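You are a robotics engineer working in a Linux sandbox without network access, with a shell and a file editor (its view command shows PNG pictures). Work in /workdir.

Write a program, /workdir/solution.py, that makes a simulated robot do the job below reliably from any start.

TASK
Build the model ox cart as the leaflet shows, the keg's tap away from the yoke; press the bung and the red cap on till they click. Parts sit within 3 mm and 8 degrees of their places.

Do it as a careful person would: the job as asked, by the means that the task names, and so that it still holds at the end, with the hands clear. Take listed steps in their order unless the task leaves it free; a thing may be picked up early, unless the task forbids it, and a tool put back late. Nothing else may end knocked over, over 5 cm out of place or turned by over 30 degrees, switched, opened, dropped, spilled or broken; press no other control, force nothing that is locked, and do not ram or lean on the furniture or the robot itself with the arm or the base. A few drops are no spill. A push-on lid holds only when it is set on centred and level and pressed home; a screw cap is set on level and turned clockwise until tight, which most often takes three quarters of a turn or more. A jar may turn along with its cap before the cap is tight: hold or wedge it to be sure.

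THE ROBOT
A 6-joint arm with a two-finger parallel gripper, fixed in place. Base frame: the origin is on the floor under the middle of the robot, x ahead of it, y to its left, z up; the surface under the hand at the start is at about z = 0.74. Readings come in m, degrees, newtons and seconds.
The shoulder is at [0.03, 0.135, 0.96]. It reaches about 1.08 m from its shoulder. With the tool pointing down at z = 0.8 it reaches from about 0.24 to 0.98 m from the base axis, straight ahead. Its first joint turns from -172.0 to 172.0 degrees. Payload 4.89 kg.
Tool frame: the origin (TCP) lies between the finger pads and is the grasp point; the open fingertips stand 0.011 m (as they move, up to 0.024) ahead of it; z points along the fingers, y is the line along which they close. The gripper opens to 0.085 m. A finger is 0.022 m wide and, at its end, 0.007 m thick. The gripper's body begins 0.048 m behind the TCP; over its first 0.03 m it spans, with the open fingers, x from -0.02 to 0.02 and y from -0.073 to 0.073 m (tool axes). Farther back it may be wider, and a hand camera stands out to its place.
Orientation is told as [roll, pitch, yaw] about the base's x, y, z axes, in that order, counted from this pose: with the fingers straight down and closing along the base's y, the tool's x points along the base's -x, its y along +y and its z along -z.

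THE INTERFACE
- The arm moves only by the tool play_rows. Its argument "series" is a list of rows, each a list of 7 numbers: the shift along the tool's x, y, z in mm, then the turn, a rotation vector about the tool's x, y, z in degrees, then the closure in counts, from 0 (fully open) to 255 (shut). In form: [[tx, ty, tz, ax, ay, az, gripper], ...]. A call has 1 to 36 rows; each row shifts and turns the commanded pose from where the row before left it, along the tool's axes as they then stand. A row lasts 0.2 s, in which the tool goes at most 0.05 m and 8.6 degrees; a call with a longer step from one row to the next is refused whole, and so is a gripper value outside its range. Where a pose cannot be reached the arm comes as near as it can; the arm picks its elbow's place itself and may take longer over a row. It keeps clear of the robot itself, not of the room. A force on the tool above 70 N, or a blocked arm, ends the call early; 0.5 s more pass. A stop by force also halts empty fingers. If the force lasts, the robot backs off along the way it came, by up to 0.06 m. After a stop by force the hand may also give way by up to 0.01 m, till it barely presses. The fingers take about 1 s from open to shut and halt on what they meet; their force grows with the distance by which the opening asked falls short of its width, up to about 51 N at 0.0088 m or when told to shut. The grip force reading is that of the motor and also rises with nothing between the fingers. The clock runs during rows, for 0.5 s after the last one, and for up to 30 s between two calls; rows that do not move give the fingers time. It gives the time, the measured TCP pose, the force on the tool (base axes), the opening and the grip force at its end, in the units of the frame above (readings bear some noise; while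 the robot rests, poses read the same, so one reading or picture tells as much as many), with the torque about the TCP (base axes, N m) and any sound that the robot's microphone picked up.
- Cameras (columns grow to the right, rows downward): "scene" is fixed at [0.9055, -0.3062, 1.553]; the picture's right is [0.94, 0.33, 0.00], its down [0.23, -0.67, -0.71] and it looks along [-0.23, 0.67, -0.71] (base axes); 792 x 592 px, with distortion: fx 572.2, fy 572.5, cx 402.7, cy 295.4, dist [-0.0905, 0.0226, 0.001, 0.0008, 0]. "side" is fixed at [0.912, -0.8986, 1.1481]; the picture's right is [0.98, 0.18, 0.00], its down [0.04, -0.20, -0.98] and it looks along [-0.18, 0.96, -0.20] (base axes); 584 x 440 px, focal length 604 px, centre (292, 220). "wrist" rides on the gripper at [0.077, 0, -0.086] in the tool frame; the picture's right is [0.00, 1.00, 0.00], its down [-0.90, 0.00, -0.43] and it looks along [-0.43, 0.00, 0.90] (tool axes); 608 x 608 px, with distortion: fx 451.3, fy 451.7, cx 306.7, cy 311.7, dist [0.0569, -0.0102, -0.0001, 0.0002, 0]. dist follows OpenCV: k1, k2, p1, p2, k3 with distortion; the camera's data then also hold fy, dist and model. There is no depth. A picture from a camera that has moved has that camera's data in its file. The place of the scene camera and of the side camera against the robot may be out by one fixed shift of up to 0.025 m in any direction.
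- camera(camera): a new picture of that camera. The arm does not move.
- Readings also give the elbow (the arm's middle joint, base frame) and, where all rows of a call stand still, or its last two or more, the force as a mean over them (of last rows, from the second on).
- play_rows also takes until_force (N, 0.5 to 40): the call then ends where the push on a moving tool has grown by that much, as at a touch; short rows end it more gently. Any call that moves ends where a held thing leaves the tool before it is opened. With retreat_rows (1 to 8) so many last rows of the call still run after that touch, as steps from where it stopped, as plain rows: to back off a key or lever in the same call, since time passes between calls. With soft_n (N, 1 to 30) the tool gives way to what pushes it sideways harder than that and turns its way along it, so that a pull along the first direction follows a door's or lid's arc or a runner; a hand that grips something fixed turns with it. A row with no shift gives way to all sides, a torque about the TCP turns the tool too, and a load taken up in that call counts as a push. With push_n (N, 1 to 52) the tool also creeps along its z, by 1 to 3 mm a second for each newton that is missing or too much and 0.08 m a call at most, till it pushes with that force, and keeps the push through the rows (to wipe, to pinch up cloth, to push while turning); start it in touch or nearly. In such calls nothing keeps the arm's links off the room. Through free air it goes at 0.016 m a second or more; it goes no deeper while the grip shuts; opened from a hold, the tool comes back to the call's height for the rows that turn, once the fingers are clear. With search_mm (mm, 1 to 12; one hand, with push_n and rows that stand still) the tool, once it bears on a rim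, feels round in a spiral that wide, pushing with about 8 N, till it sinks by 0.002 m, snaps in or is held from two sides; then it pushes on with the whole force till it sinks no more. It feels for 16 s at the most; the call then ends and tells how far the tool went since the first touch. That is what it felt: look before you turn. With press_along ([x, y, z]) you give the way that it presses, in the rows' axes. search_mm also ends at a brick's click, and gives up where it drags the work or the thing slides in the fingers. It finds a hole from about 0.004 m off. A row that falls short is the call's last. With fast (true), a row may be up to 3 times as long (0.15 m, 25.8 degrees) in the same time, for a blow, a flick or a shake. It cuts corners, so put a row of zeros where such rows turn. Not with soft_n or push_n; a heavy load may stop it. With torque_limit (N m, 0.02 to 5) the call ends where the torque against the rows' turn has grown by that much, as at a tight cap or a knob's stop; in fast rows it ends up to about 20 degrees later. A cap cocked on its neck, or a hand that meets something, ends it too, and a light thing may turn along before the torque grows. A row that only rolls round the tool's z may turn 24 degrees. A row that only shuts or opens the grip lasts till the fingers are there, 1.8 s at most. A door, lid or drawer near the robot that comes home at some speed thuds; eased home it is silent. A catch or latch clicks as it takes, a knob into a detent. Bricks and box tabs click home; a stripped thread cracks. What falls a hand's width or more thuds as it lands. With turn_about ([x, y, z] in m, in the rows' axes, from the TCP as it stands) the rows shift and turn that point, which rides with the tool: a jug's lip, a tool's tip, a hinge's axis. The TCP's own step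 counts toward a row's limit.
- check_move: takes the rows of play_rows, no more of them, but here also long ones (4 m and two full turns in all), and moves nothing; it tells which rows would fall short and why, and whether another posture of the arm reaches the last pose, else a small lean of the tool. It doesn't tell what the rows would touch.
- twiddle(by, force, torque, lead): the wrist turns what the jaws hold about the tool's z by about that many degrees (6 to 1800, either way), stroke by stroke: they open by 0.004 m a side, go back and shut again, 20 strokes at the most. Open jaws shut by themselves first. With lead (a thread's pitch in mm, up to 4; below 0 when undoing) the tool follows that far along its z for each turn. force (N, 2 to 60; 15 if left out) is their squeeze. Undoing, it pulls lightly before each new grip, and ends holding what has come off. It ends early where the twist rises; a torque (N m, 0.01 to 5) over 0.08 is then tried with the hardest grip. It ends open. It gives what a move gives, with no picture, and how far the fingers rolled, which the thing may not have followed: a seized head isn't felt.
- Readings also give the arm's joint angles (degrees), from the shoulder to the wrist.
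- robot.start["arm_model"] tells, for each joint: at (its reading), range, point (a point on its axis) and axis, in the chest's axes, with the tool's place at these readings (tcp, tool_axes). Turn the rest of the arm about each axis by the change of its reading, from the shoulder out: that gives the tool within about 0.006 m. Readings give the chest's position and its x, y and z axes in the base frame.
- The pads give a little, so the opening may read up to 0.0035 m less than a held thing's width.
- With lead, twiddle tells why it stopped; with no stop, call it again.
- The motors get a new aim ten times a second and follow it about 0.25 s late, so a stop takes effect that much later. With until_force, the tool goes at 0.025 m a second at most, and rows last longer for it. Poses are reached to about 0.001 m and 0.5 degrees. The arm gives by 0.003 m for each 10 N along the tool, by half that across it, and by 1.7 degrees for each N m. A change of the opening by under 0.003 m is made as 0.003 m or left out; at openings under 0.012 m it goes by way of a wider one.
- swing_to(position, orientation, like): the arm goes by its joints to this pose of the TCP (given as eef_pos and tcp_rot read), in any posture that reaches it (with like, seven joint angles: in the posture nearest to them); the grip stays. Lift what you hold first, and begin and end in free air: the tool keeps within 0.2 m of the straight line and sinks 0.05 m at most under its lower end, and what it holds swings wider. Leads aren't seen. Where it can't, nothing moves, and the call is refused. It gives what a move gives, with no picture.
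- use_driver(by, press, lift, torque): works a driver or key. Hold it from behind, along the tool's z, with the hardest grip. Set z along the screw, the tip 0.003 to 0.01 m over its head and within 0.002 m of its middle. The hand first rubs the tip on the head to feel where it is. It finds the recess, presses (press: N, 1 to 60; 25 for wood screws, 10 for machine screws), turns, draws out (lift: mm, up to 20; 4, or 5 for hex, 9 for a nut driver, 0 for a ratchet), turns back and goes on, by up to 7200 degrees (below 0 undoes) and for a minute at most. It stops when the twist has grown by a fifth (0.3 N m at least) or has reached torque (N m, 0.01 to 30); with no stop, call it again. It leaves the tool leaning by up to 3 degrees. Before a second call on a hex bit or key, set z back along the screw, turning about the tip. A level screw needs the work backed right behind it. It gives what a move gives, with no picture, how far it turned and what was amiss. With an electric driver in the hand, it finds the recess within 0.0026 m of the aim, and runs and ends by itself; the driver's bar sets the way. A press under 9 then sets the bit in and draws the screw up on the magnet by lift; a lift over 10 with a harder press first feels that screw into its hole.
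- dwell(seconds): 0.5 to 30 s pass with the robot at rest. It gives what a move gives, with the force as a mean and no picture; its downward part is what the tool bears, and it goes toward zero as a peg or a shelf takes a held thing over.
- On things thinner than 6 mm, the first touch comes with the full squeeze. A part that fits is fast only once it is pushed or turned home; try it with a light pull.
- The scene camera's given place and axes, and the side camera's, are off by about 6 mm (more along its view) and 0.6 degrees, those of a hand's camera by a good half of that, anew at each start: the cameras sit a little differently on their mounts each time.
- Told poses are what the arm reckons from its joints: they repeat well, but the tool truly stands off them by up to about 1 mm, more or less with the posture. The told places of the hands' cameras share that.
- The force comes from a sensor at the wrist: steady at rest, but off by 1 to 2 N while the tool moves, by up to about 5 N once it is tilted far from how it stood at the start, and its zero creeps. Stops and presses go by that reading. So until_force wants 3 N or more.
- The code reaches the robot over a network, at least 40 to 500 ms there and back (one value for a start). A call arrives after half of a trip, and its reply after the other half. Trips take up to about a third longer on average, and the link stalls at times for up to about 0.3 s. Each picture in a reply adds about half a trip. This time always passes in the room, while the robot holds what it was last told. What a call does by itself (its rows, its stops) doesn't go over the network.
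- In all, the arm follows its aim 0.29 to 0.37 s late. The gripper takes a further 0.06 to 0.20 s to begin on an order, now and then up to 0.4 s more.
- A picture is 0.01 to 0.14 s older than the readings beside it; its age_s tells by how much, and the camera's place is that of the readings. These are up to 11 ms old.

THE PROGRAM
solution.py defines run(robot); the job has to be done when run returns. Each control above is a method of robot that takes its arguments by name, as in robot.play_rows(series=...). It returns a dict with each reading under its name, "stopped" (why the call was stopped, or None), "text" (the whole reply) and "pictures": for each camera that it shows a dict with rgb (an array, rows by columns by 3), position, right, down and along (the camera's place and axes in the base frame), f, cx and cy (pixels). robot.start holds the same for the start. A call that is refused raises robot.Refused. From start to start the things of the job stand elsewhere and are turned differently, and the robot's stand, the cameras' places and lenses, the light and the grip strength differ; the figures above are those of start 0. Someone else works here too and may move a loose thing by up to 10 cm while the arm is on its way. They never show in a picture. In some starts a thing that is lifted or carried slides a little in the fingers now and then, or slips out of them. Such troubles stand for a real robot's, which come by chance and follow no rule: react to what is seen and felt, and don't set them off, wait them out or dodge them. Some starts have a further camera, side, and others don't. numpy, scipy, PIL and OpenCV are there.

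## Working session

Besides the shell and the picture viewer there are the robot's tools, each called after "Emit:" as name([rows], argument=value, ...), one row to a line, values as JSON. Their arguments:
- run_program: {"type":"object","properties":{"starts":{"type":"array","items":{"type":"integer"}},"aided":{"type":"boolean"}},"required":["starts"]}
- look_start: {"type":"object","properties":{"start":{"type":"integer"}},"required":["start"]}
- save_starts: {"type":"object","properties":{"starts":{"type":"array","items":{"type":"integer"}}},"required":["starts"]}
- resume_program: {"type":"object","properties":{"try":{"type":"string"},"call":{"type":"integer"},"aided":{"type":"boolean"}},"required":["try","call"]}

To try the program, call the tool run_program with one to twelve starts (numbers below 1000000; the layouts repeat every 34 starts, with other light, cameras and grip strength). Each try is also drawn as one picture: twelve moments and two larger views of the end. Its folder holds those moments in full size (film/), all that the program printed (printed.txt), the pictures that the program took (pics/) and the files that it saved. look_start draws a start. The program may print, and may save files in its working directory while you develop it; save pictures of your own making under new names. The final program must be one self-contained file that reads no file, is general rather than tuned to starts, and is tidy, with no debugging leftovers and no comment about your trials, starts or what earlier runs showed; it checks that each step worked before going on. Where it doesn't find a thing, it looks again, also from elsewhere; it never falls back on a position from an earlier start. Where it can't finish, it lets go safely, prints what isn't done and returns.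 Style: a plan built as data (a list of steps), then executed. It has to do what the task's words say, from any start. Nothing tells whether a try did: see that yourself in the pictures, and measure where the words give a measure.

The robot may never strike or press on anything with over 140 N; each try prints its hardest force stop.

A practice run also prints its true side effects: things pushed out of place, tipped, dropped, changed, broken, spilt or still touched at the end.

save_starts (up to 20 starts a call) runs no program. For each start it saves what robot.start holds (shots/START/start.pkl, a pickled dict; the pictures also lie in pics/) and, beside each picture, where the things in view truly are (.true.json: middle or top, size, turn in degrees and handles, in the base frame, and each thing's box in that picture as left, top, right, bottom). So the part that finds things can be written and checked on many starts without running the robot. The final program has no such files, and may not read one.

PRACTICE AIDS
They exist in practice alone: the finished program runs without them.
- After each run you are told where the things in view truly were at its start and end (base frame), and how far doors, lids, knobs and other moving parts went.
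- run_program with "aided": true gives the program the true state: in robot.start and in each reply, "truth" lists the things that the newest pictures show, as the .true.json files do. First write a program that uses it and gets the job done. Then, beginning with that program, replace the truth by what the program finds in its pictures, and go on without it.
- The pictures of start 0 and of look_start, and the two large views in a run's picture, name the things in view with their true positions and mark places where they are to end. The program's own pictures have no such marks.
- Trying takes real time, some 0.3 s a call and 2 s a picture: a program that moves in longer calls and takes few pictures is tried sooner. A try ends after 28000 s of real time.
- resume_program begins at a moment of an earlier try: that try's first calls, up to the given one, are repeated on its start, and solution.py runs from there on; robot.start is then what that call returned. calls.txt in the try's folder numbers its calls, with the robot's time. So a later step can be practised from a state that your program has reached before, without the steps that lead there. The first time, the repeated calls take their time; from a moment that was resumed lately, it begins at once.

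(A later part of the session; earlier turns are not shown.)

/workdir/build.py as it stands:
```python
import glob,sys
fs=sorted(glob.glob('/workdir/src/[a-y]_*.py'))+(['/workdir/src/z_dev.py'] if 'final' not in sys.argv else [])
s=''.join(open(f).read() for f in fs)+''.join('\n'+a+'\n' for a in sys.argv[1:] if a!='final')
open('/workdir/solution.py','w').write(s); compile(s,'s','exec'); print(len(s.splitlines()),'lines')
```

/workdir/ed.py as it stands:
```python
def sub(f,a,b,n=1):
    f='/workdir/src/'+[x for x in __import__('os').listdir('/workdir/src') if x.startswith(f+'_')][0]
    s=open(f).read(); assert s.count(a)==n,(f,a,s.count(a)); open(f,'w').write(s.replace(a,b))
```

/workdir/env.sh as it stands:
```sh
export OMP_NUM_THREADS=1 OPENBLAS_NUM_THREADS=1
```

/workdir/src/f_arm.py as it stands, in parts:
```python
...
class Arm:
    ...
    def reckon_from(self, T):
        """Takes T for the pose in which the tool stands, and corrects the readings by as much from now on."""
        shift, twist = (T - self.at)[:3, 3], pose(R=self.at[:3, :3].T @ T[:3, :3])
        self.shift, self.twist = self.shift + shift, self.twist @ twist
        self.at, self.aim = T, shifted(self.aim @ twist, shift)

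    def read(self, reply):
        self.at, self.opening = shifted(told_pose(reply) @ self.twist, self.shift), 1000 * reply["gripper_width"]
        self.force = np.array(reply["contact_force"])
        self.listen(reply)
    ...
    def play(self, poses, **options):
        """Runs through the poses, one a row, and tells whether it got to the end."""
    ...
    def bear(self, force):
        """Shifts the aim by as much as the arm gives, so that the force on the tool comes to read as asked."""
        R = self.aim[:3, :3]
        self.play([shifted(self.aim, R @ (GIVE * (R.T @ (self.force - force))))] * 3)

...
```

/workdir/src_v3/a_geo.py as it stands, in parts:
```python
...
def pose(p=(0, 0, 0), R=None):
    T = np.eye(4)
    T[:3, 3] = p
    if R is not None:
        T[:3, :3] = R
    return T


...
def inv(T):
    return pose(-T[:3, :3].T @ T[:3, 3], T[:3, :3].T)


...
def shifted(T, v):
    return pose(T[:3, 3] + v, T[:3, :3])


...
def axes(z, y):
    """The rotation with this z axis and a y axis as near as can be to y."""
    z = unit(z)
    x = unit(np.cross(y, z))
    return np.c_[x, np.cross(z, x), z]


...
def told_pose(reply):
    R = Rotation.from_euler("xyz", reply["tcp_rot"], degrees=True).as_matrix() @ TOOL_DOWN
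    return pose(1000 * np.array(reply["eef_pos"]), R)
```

Emit:
run_program(starts=[0,29,21,17,7,2], aided=true)

```text
start 0: the program ran to its end; ended at 485 s after 208 calls; force stops 0; side effects: none; picture: runs/016_start0/film.png
truly, at the start (base frame, m): cart frame middle [0.685, 0.431, 0.803], turned -47.0 degrees; cart wheel middle [0.401, 0.529, 0.805], turned -50.0 degrees; cart wheel middle [0.46, 0.578, 0.805], turned -50.0 degrees; linchpin middle [0.665, 0.67, 0.746], turned -2.0 degrees; stake middle [0.447, 0.756, 0.799], turned -45.0 degrees; stake middle [0.482, 0.721, 0.799], turned -45.0 degrees; stake middle [0.517, 0.685, 0.799], turned -45.0 degrees; stake middle [0.411, 0.721, 0.799], turned -45.0 degrees; stake middle [0.446, 0.685, 0.799], turned -45.0 degrees; stake middle [0.482, 0.65, 0.799], turned -45.0 degrees; keg saddle middle [0.655, 0.23, 0.756], turned -5.0 degrees; keg saddle middle [0.525, 0.278, 0.756], turned -94.0 degrees; little keg middle [0.888, 0.209, 0.786], turned -90.0 degrees; yoke middle [0.975, 0.157, 0.788], turned -46.0 degrees; bung middle [1.036, 0.118, 0.749], turned -93.0 degrees; yoke cap middle [0.837, 0.069, 0.75], turned 47.0 degrees
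truly, at the end (base frame, m): cart frame middle [0.686, 0.431, 0.803], turned -46.0 degrees; cart wheel middle [0.401, 0.529, 0.805], turned -50.0 degrees; cart wheel middle [0.46, 0.578, 0.805], turned -50.0 degrees; linchpin middle [0.665, 0.67, 0.746], turned -2.0 degrees; stake middle [0.447, 0.756, 0.799], turned -45.0 degrees; stake middle [0.482, 0.721, 0.799], turned -45.0 degrees; stake middle [0.517, 0.685, 0.799], turned -45.0 degrees; stake middle [0.411, 0.721, 0.799], turned -45.0 degrees; stake middle [0.446, 0.685, 0.799], turned -45.0 degrees; stake middle [0.482, 0.65, 0.799], turned -45.0 degrees; keg saddle middle [0.675, 0.444, 0.849], turned -46.0 degrees; keg saddle middle [0.636, 0.485, 0.849], turned -46.0 degrees; little keg middle [0.646, 0.474, 0.88], turned -46.0 degrees; yoke middle [0.779, 0.335, 0.84], turned 133.0 degrees; bung middle [0.655, 0.466, 0.914], turned -121.0 degrees; yoke cap middle [0.837, 0.069, 0.75], turned 47.0 degrees
fit cap: the robot refused a move: row 6 steps farther than a row can; nothing moved
fit cap: the robot refused a move: row 1 steps farther than a row can; nothing moved
fit cap: the robot refused a move: row 1 steps farther than a row can; nothing moved
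fit cap: the robot refused a move: row 3 steps farther than a row can; nothing moved
fit cap: the robot refused a move: row 2 steps farther than a row can; nothing moved
fit cap: the robot refused a move: row 1 steps farther than a row can; nothing moved
fit cap: the robot refused a move: row 1 steps farther than a row can; nothing moved
fit cap: the robot refused a move: row 1 steps farther than a row can; nothing moved
fit cap: the robot refused a move: row 2 steps farther than a row can; nothing moved
fit cap: the robot refused a move: row 2 steps farther than a row can; nothing moved
Not done: fit cap, press cap, check cart

start 29: the program ran to its end; ended at 491 s after 205 calls; force stops 0; side effects: none; picture: runs/016_start29/film.png
truly, at the start (base frame, m): cart frame middle [0.562, 0.379, 0.803], turned -45.0 degrees; cart wheel middle [0.282, 0.466, 0.805], turned -36.0 degrees; linchpin middle [0.245, 0.408, 0.746], turned 79.0 degrees; cart wheel middle [0.326, 0.528, 0.805], turned -36.0 degrees; linchpin middle [0.413, 0.307, 0.746], turned 152.0 degrees; stake middle [0.464, 0.783, 0.799], turned -71.0 degrees; stake middle [0.48, 0.735, 0.799], turned -71.0 degrees; stake middle [0.496, 0.688, 0.799], turned -71.0 degrees; stake middle [0.417, 0.767, 0.799], turned -71.0 degrees; stake middle [0.433, 0.719, 0.799], turned -71.0 degrees; stake middle [0.449, 0.672, 0.799], turned -71.0 degrees; keg saddle middle [0.676, 0.521, 0.756], turned 78.0 degrees; keg saddle middle [0.541, 0.122, 0.756], turned -110.0 degrees; little keg middle [0.75, 0.067, 0.784], turned -134.0 degrees; yoke middle [0.866, 0.096, 0.788], turned -45.0 degrees; bung middle [0.739, 0.294, 0.749], turned -177.0 degrees
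truly, at the end (base frame, m): cart frame middle [0.562, 0.379, 0.803], turned -45.0 degrees; cart wheel middle [0.282, 0.466, 0.805], turned -36.0 degrees; linchpin middle [0.245, 0.408, 0.746], turned 79.0 degrees; cart wheel middle [0.326, 0.528, 0.805], turned -36.0 degrees; linchpin middle [0.413, 0.307, 0.746], turned 152.0 degrees; stake middle [0.464, 0.783, 0.799], turned -71.0 degrees; stake middle [0.48, 0.735, 0.799], turned -71.0 degrees; stake middle [0.496, 0.688, 0.799], turned -71.0 degrees; stake middle [0.417, 0.767, 0.799], turned -71.0 degrees; stake middle [0.433, 0.719, 0.799], turned -71.0 degrees; stake middle [0.449, 0.672, 0.799], turned -71.0 degrees; keg saddle middle [0.511, 0.43, 0.849], turned -45.0 degrees; keg saddle middle [0.551, 0.391, 0.849], turned -45.0 degrees; little keg middle [0.523, 0.419, 0.88], turned -45.0 degrees; yoke middle [0.657, 0.284, 0.84], turned -45.0 degrees; bung middle [0.531, 0.41, 0.913], turned -150.0 degrees
fit cap: the robot refused a move: row 2 steps farther than a row can; nothing moved
fit cap: the robot refused a move: row 1 steps farther than a row can; nothing moved
fit cap: the robot refused a move: row 1 steps farther than a row can; nothing moved
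fit cap: the robot refused a move: row 1 steps farther than a row can; nothing moved
fit cap: the robot refused a move: row 1 steps farther than a row can; nothing moved
fit cap: the robot refused a move: row 1 steps farther than a row can; nothing moved
fit cap: the robot refused a move: row 1 steps farther than a row can; nothing moved
fit cap: the robot refused a move: row 1 steps farther than a row can; nothing moved
fit cap: the robot refused a move: row 1 steps farther than a row can; nothing moved
fit cap: the robot refused a move: row 1 steps farther than a row can; nothing moved
Not done: fit cap, press cap, check cart

start 21: the program ran to its end; ended at 434 s after 190 calls; force stops 0; side effects: ox bung on the floor; picture: runs/016_start21/film.png
truly, at the start (base frame, m): cart frame middle [0.663, 0.481, 0.803], turned -43.0 degrees; cart wheel middle [0.333, 0.516, 0.805], turned -52.0 degrees; linchpin middle [0.295, 0.662, 0.746], turned -8.0 degrees; cart wheel middle [0.392, 0.563, 0.805], turned -52.0 degrees; linchpin middle [0.391, 0.709, 0.746], turned 53.0 degrees; stake middle [0.495, 0.833, 0.799], turned -50.0 degrees; stake middle [0.527, 0.795, 0.799], turned -50.0 degrees; stake middle [0.559, 0.756, 0.799], turned -50.0 degrees; stake middle [0.456, 0.801, 0.799], turned -50.0 degrees; stake middle [0.488, 0.762, 0.799], turned -50.0 degrees; stake middle [0.52, 0.724, 0.799], turned -50.0 degrees; keg saddle middle [0.473, 0.339, 0.756], turned -5.0 degrees; keg saddle middle [0.571, 0.301, 0.756], turned 35.0 degrees; little keg middle [0.763, 0.317, 0.769], turned -137.0 degrees; yoke middle [0.869, 0.083, 0.788], turned -52.0 degrees; bung middle [0.631, 0.239, 0.749], turned 51.0 degrees
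truly, at the end (base frame, m): cart frame middle [0.663, 0.481, 0.803], turned -43.0 degrees; cart wheel middle [0.333, 0.516, 0.805], turned -52.0 degrees; linchpin middle [0.295, 0.662, 0.746], turned -8.0 degrees; cart wheel middle [0.392, 0.563, 0.805], turned -52.0 degrees; linchpin middle [0.391, 0.709, 0.746], turned 53.0 degrees; stake middle [0.495, 0.833, 0.799], turned -50.0 degrees; stake middle [0.527, 0.795, 0.799], turned -50.0 degrees; stake middle [0.559, 0.756, 0.799], turned -50.0 degrees; stake middle [0.456, 0.801, 0.799], turned -50.0 degrees; stake middle [0.488, 0.762, 0.799], turned -50.0 degrees; stake middle [0.52, 0.724, 0.799], turned -50.0 degrees; keg saddle middle [0.651, 0.493, 0.849], turned 137.0 degrees; keg saddle middle [0.61, 0.531, 0.849], turned 137.0 degrees; little keg middle [0.621, 0.521, 0.88], turned -43.0 degrees; yoke middle [0.869, 0.083, 0.788], turned -52.0 degrees; bung middle [0.677, -0.034, 0.009], turned -6.0 degrees
fit bung: the arm was stopped on its way
fit bung: the robot refused a move: row 1 steps farther than a row can; nothing moved
fit bung: the robot refused a move: row 1 steps farther than a row can; nothing moved
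fit bung: the robot refused a move: row 9 steps farther than a row can; nothing moved
fit bung: the robot refused a move: row 1 steps farther than a row can; nothing moved
fit bung: the robot refused a move: row 1 steps farther than a row can; nothing moved
fit bung: the robot refused a move: row 1 steps farther than a row can; nothing moved
fit bung: the robot refused a move: row 1 steps farther than a row can; nothing moved
fit bung: the robot refused a move: row 1 steps farther than a row can; nothing moved
fit bung: the robot refused a move: row 1 steps farther than a row can; nothing moved
Not done: fit bung, press bung, check cart, fit yoke, fit cap, press cap, check cart

start 17: the program ran to its end; ended at 497 s after 202 calls; force stops 0; side effects: none; picture: runs/016_start17/film.png
truly, at the start (base frame, m): cart frame middle [0.566, 0.51, 0.803], turned 137.0 degrees; cart wheel middle [0.243, 0.511, 0.805], turned -45.0 degrees; linchpin middle [0.426, 0.421, 0.746], turned -88.0 degrees; cart wheel middle [0.297, 0.564, 0.805], turned -45.0 degrees; linchpin middle [0.422, 0.783, 0.746], turned -114.0 degrees; stake middle [0.294, 0.83, 0.799], turned -59.0 degrees; stake middle [0.319, 0.787, 0.799], turned -59.0 degrees; stake middle [0.345, 0.745, 0.799], turned -59.0 degrees; stake middle [0.251, 0.805, 0.799], turned -59.0 degrees; stake middle [0.276, 0.762, 0.799], turned -59.0 degrees; stake middle [0.302, 0.719, 0.799], turned -59.0 degrees; keg saddle middle [0.877, 0.346, 0.756], turned -31.0 degrees; keg saddle middle [0.779, 0.428, 0.756], turned 54.0 degrees; little keg middle [0.762, 0.341, 0.787], turned -45.0 degrees; yoke middle [0.831, 0.202, 0.788], turned -45.0 degrees; bung middle [0.693, 0.153, 0.749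], turned -103.0 degrees
truly, at the end (base frame, m): cart frame middle [0.566, 0.51, 0.803], turned 137.0 degrees; cart wheel middle [0.243, 0.511, 0.805], turned -45.0 degrees; linchpin middle [0.426, 0.421, 0.746], turned -88.0 degrees; cart wheel middle [0.297, 0.564, 0.805], turned -45.0 degrees; linchpin middle [0.422, 0.783, 0.746], turned -114.0 degrees; stake middle [0.294, 0.83, 0.799], turned -59.0 degrees; stake middle [0.319, 0.787, 0.799], turned -59.0 degrees; stake middle [0.345, 0.745, 0.799], turned -59.0 degrees; stake middle [0.251, 0.805, 0.799], turned -59.0 degrees; stake middle [0.276, 0.762, 0.799], turned -59.0 degrees; stake middle [0.302, 0.719, 0.799], turned -59.0 degrees; keg saddle middle [0.579, 0.499, 0.849], turned 137.0 degrees; keg saddle middle [0.619, 0.46, 0.849], turned 137.0 degrees; little keg middle [0.607, 0.472, 0.88], turned 137.0 degrees; yoke middle [0.561, 0.631, 0.766], turned -6.0 degrees; bung middle [0.598, 0.48, 0.913], turned -44.0 degrees
fit yoke: the yoke did not come along
fit yoke: the yoke does not go in
~~^^^^^^^^^^^^^^^
  File "solution.py", line 1114, in play
    rows = [[*D[:3, 3].tolist(), *rotvec(D[:3, :3]).tolist(), self.closure] for D in steps]
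                                  ~~~~~~^^^^^^^^^^^
  File "solution.py", line 40, in rotvec
    return Rotation.from_matrix(R).as_rotvec(degrees=True)
           ~~~~~~~~~~~~~~~~~~~~^^^
  File "scipy/spatial/transform/_rotation.pyx", line 1143, in scipy.spatial.transform._rotation.Rotation.from_matrix
ValueError: Non-positive determinant (left-handed or null coordinate frame) in rotation matrix 0: [[ 0. -0.  0.]
 [-0.  0. -0.]
 [ 0. -0.  0.]].

start 7: the program ran to its end; ended at 506 s after 199 calls; force stops 0; side effects: ox keg on the floor; ox bung on the floor; picture: runs/016_start7/film.png
truly, at the start (base frame, m): cart frame middle [0.567, 0.387, 0.803], turned -45.0 degrees; cart wheel middle [0.266, 0.491, 0.805], turned -58.0 degrees; linchpin middle [0.403, 0.348, 0.746], turned -23.0 degrees; cart wheel middle [0.331, 0.531, 0.805], turned -58.0 degrees; linchpin middle [0.651, 0.561, 0.746], turned -77.0 degrees; stake middle [0.399, 0.749, 0.799], turned -26.0 degrees; stake middle [0.444, 0.728, 0.799], turned -26.0 degrees; stake middle [0.489, 0.706, 0.799], turned -26.0 degrees; stake middle [0.377, 0.704, 0.799], turned -26.0 degrees; stake middle [0.422, 0.683, 0.799], turned -26.0 degrees; stake middle [0.467, 0.661, 0.799], turned -26.0 degrees; keg saddle middle [0.546, 0.21, 0.756], turned -140.0 degrees; keg saddle middle [0.604, 0.136, 0.756], turned 119.0 degrees; little keg middle [0.806, 0.31, 0.782], turned 53.0 degrees; yoke middle [0.866, 0.095, 0.788], turned -45.0 degrees; bung middle [0.689, 0.242, 0.749], turned -109.0 degrees
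truly, at the end (base frame, m): cart frame middle [0.567, 0.387, 0.803], turned -45.0 degrees; cart wheel middle [0.266, 0.491, 0.805], turned -58.0 degrees; linchpin middle [0.385, 0.356, 0.747], turned 157.0 degrees; cart wheel middle [0.331, 0.531, 0.805], turned -58.0 degrees; linchpin middle [0.651, 0.561, 0.746], turned -77.0 degrees; stake middle [0.399, 0.749, 0.799], turned -26.0 degrees; stake middle [0.444, 0.728, 0.799], turned -26.0 degrees; stake middle [0.489, 0.706, 0.799], turned -26.0 degrees; stake middle [0.377, 0.704, 0.799], turned -26.0 degrees; stake middle [0.422, 0.683, 0.799], turned -26.0 degrees; stake middle [0.467, 0.661, 0.799], turned -26.0 degrees; keg saddle middle [0.491, 0.422, 0.873], turned -59.0 degrees; keg saddle middle [0.555, 0.399, 0.849], turned 135.0 degrees; little keg middle [0.305, -0.021, 0.028], turned 135.0 degrees; yoke middle [0.662, 0.292, 0.84], turned -45.0 degrees; bung middle [0.275, -0.034, 0.016], turned -38.0 degrees
fit cap: the cap is not where it was
fit cap: the robot refused a move: row 6 steps farther than a row can; nothing moved
~~^^^^^^^^^^^^^^^
  File "solution.py", line 1114, in play
    rows = [[*D[:3, 3].tolist(), *rotvec(D[:3, :3]).tolist(), self.closure] for D in steps]
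                                  ~~~~~~^^^^^^^^^^^
  File "solution.py", line 40, in rotvec
    return Rotation.from_matrix(R).as_rotvec(degrees=True)
           ~~~~~~~~~~~~~~~~~~~~^^^
  File "scipy/spatial/transform/_rotation.pyx", line 1143, in scipy.spatial.transform._rotation.Rotation.from_matrix
ValueError: Non-positive determinant (left-handed or null coordinate frame) in rotation matrix 0: [[ 0.  0. -0.]
 [ 0.  0. -0.]
 [-0. -0.  0.]].

start 2: the program ran to its end; ended at 457 s after 199 calls; force stops 0; side effects: none; picture: runs/016_start2/film.png
truly, at the start (base frame, m): cart frame middle [0.516, 0.515, 0.803], turned -46.0 degrees; cart wheel middle [0.197, 0.618, 0.805], turned -83.0 degrees; linchpin middle [0.445, 0.821, 0.746], turned -28.0 degrees; cart wheel middle [0.272, 0.628, 0.805], turned -83.0 degrees; linchpin middle [0.159, 0.722, 0.746], turned -2.0 degrees; stake middle [0.285, 0.853, 0.799], turned -44.0 degrees; stake middle [0.321, 0.818, 0.799], turned -44.0 degrees; stake middle [0.357, 0.784, 0.799], turned -44.0 degrees; stake middle [0.25, 0.817, 0.799], turned -44.0 degrees; stake middle [0.286, 0.782, 0.799], turned -44.0 degrees; stake middle [0.322, 0.748, 0.799], turned -44.0 degrees; keg saddle middle [0.758, 0.459, 0.756], turned -10.0 degrees; keg saddle middle [0.794, 0.337, 0.756], turned -123.0 degrees; little keg middle [0.56, 0.23, 0.781], turned -142.0 degrees; yoke middle [0.75, 0.103, 0.788], turned -63.0 degrees; bung middle [0.913, 0.215, 0.749], turned 86.0 degrees
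truly, at the end (base frame, m): cart frame middle [0.516, 0.515, 0.803], turned -46.0 degrees; cart wheel middle [0.197, 0.618, 0.805], turned -83.0 degrees; cart wheel middle [0.272, 0.628, 0.805], turned -83.0 degrees; linchpin middle [0.159, 0.722, 0.746], turned -2.0 degrees; stake middle [0.285, 0.853, 0.799], turned -44.0 degrees; stake middle [0.321, 0.818, 0.799], turned -44.0 degrees; stake middle [0.357, 0.784, 0.799], turned -44.0 degrees; stake middle [0.25, 0.817, 0.799], turned -44.0 degrees; stake middle [0.286, 0.782, 0.799], turned -44.0 degrees; stake middle [0.322, 0.748, 0.799], turned -44.0 degrees; keg saddle middle [0.465, 0.568, 0.849], turned 134.0 degrees; keg saddle middle [0.503, 0.528, 0.849], turned -46.0 degrees; little keg middle [0.475, 0.557, 0.88], turned -47.0 degrees; yoke middle [0.61, 0.419, 0.84], turned -46.0 degrees; bung middle [0.483, 0.549, 0.913], turned -37.0 degrees; yoke cap middle [0.834, 0.358, 0.75], turned 152.0 degrees
fit cap: the fingers did not get hold of the cap
fit cap: the robot refused a move: row 1 steps farther than a row can; nothing moved
fit cap: the robot refused a move: row 13 steps farther than a row can; nothing moved
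fit cap: the hand can't get at the cap
fit cap: the hand can't get at the cap
fit cap: the robot refused a move: row 1 steps farther than a row can; nothing moved
fit cap: the robot refused a move: row 1 steps farther than a row can; nothing moved
fit cap: the robot refused a move: row 1 steps farther than a row can; nothing moved
fit cap: the robot refused a move: row 1 steps farther than a row can; nothing moved
fit cap: the robot refused a move: row 1 steps farther than a row can; nothing moved
Not done: fit cap, press cap, check cart
```

```bash
cd /workdir && . ./env.sh && python - <<'E'
from ed import sub
sub('f','''        shift, twist = (T - self.at)[:3, 3], pose(R=self.at[:3, :3].T @ T[:3, :3])
        self.shift, self.twist = self.shift + shift, self.twist @ twist
        self.at, self.aim = T, shifted(self.aim @ twist, shift)

    def read(self, reply):
        self.at, self.opening = shifted(told_pose(reply) @ self.twist, self.shift), 1000 * reply["gripper_width"]
''','''        self.shift, self.twist = (T - self.told)[:3, 3], pose(R=self.told[:3, :3].T @ T[:3, :3])
        self.at, self.aim = T, T @ inv(self.at) @ self.aim

    def read(self, reply):
        self.told, self.opening = told_pose(reply), 1000 * reply["gripper_width"]
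        self.at = shifted(self.told @ self.twist, self.shift)
''')
E
for s in 0 29 17 2 7; do echo == $s; grep -B2 -A2 "bear" runs/016_start$s/log.txt | sed 's/array(//g; s/  */ /g; s/\[ /[/g' | cut -c1-150 | head -16;  grep -c reckon runs/016_start$s/log.txt; done; grep reckon runs/016_start17/log.txt | head -24
```

```text
== 0
[136 p40 392s] refit keg True 0.89 [-0.2 0.52 0.49 -0.06 0.05 0.15]
[138 p40 396s] feel 9 True before [-0.01 0.26 0.11] after [0.17 -0.01 9.26 0.17 -0.17 0. ] [0.1 -0.5 2.2]
[139 p40 398s] bear [0.6 -0.57 12.1 ] [0.3 0.4 -0.1 0.07 -0.07 -0. ] [-0.2 -1. 6.1]
[140 p40 399s] bear [0.6 -0.56 20.1 ] [0.3 0.8 -0.7 0.15 -0.28 0.05] [-1.4 -3.1 12.2]
[141 p40 401s] bear [0.59 -0.54 28.1 ] [0.1 -0.2 -0.8 0.21 -0.22 0. ] [-2.9 -2.8 18. ]
[142 p40 403s] bear [0.59 -0.52 36.1 ] [0.3 0.3 -1.6 0.15 -0.28 0.05] [-3. -3.5 23.8]
[143 p40 405s] TEXT None ['heard: snap'] [-1.9, -2.2, 23.2]
[143 p40 405s] bear [0.59 -0.51 44.1 ] [0.9 1. -4.7 0.14 -0.14 -0. ] [-1.9 -2.2 23.2]
[144 p40 407s] bear [0.6 -0.57 12.1 ] [-0.3 -0.3 0. -0.07 0.07 -0. ] [0. -0.3 18.9]
[145 p40 409s] bear [0.6 -0.6 1.1] [-1.3 -1. -0.1 -0.22 0.35 -0.05] [1.4 0.3 10.3]
[147 p40 412s] feel 15 False before [0.26 0.43 4. ] after [-0.1 0.08 -1.6 0.19 0.18 0.05] [0.3 -0.1 -0.8]
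[148 p41 413s] refit keg True 0.89 [-0.2 0.23 -0.11 0.3 -0.25 -0.27]
2
== 29
[138 p40 412s] refit keg True 0.88 [0.28 -0.07 0.32 -0.23 0.34 0.02]
[140 p40 416s] feel 9 True before [0.17 -0.42 0.22] after [0.07 -0.14 8.81 0.2 -0.22 0.17] [0.8 -2.1 1.9]
[141 p40 417s] bear [1.02 -1.59 12.4 ] [0.2 0. -0.4 -0.14 0.14 -0. ] [0.4 -1.9 6.8]
[142 p40 419s] bear [1.03 -1.58 20.4 ] [0.5 0.3 -0.7 0.07 -0.07 0.1 ] [-1.8 -4. 12. ]
[143 p40 421s] bear [1.04 -1.57 28.4 ] [0.3 0.2 -1.9 0.14 -0.14 0. ] [-2.9 -5.4 18. ]
[144 p40 423s] TEXT None ['heard: snap'] [-0.3, -4.9, 17.9]
[144 p40 423s] bear [1.05 -1.56 36.4 ] [0.2 0.4 -3.9 0.08 -0.2 -0.05] [-0.3 -4.9 17.9]
[145 p40 424s] bear [1.02 -1.59 12.4 ] [0.1 -0.1 0. 0. 0. -0. ] [0.2 -3.2 15.7]
[146 p40 426s] bear [1. -1.6 1.4] [-0.6 -0.7 0. -0.15 0.27 0.05] [2.3 -1.5 7.4]
[148 p40 429s] feel 15 False before [0.66 0.42 2.41] after [0.39 0.19 -0.79 -0.36 0.35 0.1 ] [1.4 -2.7 -0.7]
[149 p41 430s] refit keg True 0.87 [0.45 -0.08 0.18 0.45 -0.49 -0.05]
3
== 17
[118 p37 377s] refit keg True 0.85 [0.7 -0.61 0.42 -0.44 -0.13 0.11]
[120 p37 381s] feel 9 True before [-0.52 0.33 -0.05] after [-0.04 0.66 7.63 0.32 0.3 -0.05] [-0.5 1.1 1.5]
[121 p37 383s] bear [-0.58 1.18 11.8 ] [0. 0. -0.4 0.12 0.02 0.03] [0.5 0.3 6.4]
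[122 p37 384s] bear [-0.64 1.23 19.8 ] [0.1 0.4 -1.4 0.12 0.02 -0.07] [0.8 -0.5 10.5]
[123 p37 386s] bear [-0.69 1.28 27.8 ] [-0.5 0.3 -1.1 0.17 -0.03 -0.04] [1.5 -0.9 16. ]
[124 p37 387s] TEXT None ['heard: snap'] [1.6, -1.1, 16.6]
[124 p37 387s] bear [-0.75 1.34 35.8 ] [0. 0.3 -3.8 0.12 0.02 -0.07] [1.6 -1.1 16.6]
[125 p37 389s] bear [-0.58 1.18 11.8 ] [0. 0.1 0. -0.05 0.05 0.07] [0.3 0.7 14.7]
[126 p37 391s] bear [-0.51 1.11 0.8 ] [0.3 -0.3 0.2 -0.07 -0.07 0. ] [-0.5 2.1 7.8]
[128 p37 393s] feel 15 False before [0.54 0.27 2.32] after [-0.35 0.3 -0.48 -0.1 0.1 0.04] [0.1 1.2 -1.3]
[129 p38 394s] refit keg True 0.88 [-0.08 0.61 0.22 -0.07 0.11 -0.01]
4
== 2
[116 p37 370s] refit keg True 0.83 [0.6 -0.29 -0.01 -0.2 -0.37 0.24]
[118 p37 373s] feel 9 True before [0.01 0.44 0.07] after [0.18 0.45 9.7 0.08 0.03 0.03] [2.9 3.2 6.3]
[119 p37 374s] bear [2.81 3.15 15. ] [0.1 0. -0.1 0.1 0.06 -0.09] [2.7 3. 9.2]
[120 p37 376s] bear [2.74 3.18 23. ] [-0.1 0.1 -0.8 0.09 0.06 0.01] [3.9 1.9 15.3]
[121 p37 377s] bear [2.68 3.21 31. ] [-0.4 0. -0.5 0.23 0.09 -0.06] [4.8 1.5 21.2]
[122 p37 379s] bear [2.62 3.25 39. ] [0. 0.2 -0.7 0.19 0.12 -0.07] [4.6 1.8 27.3]
[123 p37 380s] bear [2.55 3.28 47. ] [-0.5 0.1 -1.5 0.19 0.12 0.03] [3.8 2.2 32.8]
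[124 p37 382s] TEXT None ['heard: snap'] [5.7, 0.3, 27.4]
[124 p37 382s] bear [2.49 3.31 55. ] [0. 0.9 -6.1 -0.14 -0.15 0.19] [5.7 0.3 27.4]
[125 p37 384s] bear [2.81 3.15 15. ] [0. -0.1 0. -0.05 -0.09 -0.1 ] [3.6 3.2 19.4]
[126 p37 385s] bear [2.89 3.1 4. ] [0.3 -0.3 0.1 -0.14 -0.04 0.07] [2.5 4.4 14.2]
[128 p37 388s] feel 15 False before [0.65 0.59 2.88] after [0.25 0.09 -0.72 -0.04 0.03 -0.01] [3. 2.6 2.8]
[129 p38 389s] refit keg True 0.88 [-0.82 0.9 0.2 -0.39 -0.21 -0.98]
7
== 7
[135 p40 391s] refit keg True 0.88 [-0.54 0.12 0.21 -0.13 0.26 -0.15]
[137 p40 395s] feel 9 True before [0.27 -0.01 0.28] after [0.76 0.35 8.7 -0.31 -0.21 -0.02] [-0.2 -1.1 2. ]
[138 p40 397s] bear [0.1 -0.66 11.7 ] [0. -0.2 -0.3 0.21 0.03 -0.04] [-1.3 -0.5 5.8]
[139 p40 399s] bear [0.17 -0.7 19.7 ] [-0.3 -0.4 -0.6 -0.09 -0.24 0.02] [-1.5 -0.4 11.2]
[140 p40 400s] bear [0.23 -0.74 27.7 ] [0.3 -0.5 -0.7 -0.09 -0.24 0.02] [-2.2 0.6 17.8]
[141 p40 402s] bear [0.3 -0.79 35.7 ] [1.1 -1.1 -2.3 -0.22 -0.22 0.06] [-1.1 -1.8 23.7]
[142 p40 403s] TEXT None ['heard: snap'] [-1.3, 1.7, 25.0]
[142 p40 403s] bear [0.37 -0.83 43.7 ] [-0.1 -0.5 -4. 0.08 -0.14 0.02] [-1.3 1.7 25. ]
[143 p40 405s] bear [0.1 -0.66 11.7 ] [0.2 0.4 0. 0.01 0.19 -0.02] [0.3 -1.1 17.8]
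[144 p40 407s] bear [0.01 -0.61 0.7 ] [-0.6 0.3 -0.1 0.06 0.3 0.02] [1. -2. 9.]
[146 p40 410s] feel 15 False before [0.24 0.43 3.24] after [-0.44 -0.76 -0.56 0.34 0.01 0.02] [-0.4 -0.9 -0.7]
[147 p41 410s] refit keg True 0.87 [0.76 0.11 0.08 -0.27 0.29 -0.67]
6
[3 p1 4s]   reckon [ 0.53  1.56  0.13  0.07 -0.08 -0.03]
[31 p15 73s]   reckon [-2.59  0.71 -0.13  0.06  0.11  0.04]
[34 p16 81s]   reckon [ 1.85  1.09  0.43  0.05  0.06 -0.05]
[36 p17 87s]   reckon [-1.11 -2.43 -0.44  0.2   0.05  0.04]
```

```bash
cd /workdir && . ./env.sh && python - <<'E'
from ed import sub
sub('f','GIVE = np.array([0.15, 0.15, 0.3])','# How far the arm gives for each newton, along the tool\'s axes.\nGIVE = np.array([0.25, 0.25, 0.45])')
sub('i','''            for push in (12, 1):
                arm.bear(free + push * way)
''','''            arm.play([arm.at] * 2)
''')
sub('i','(12, 20, 28, 36, 44, 52, 55, 55)','(12, 19, 26, 33, 40, 47, 54, 54, 54)')
E
python build.py
```

```text
2093 lines
```

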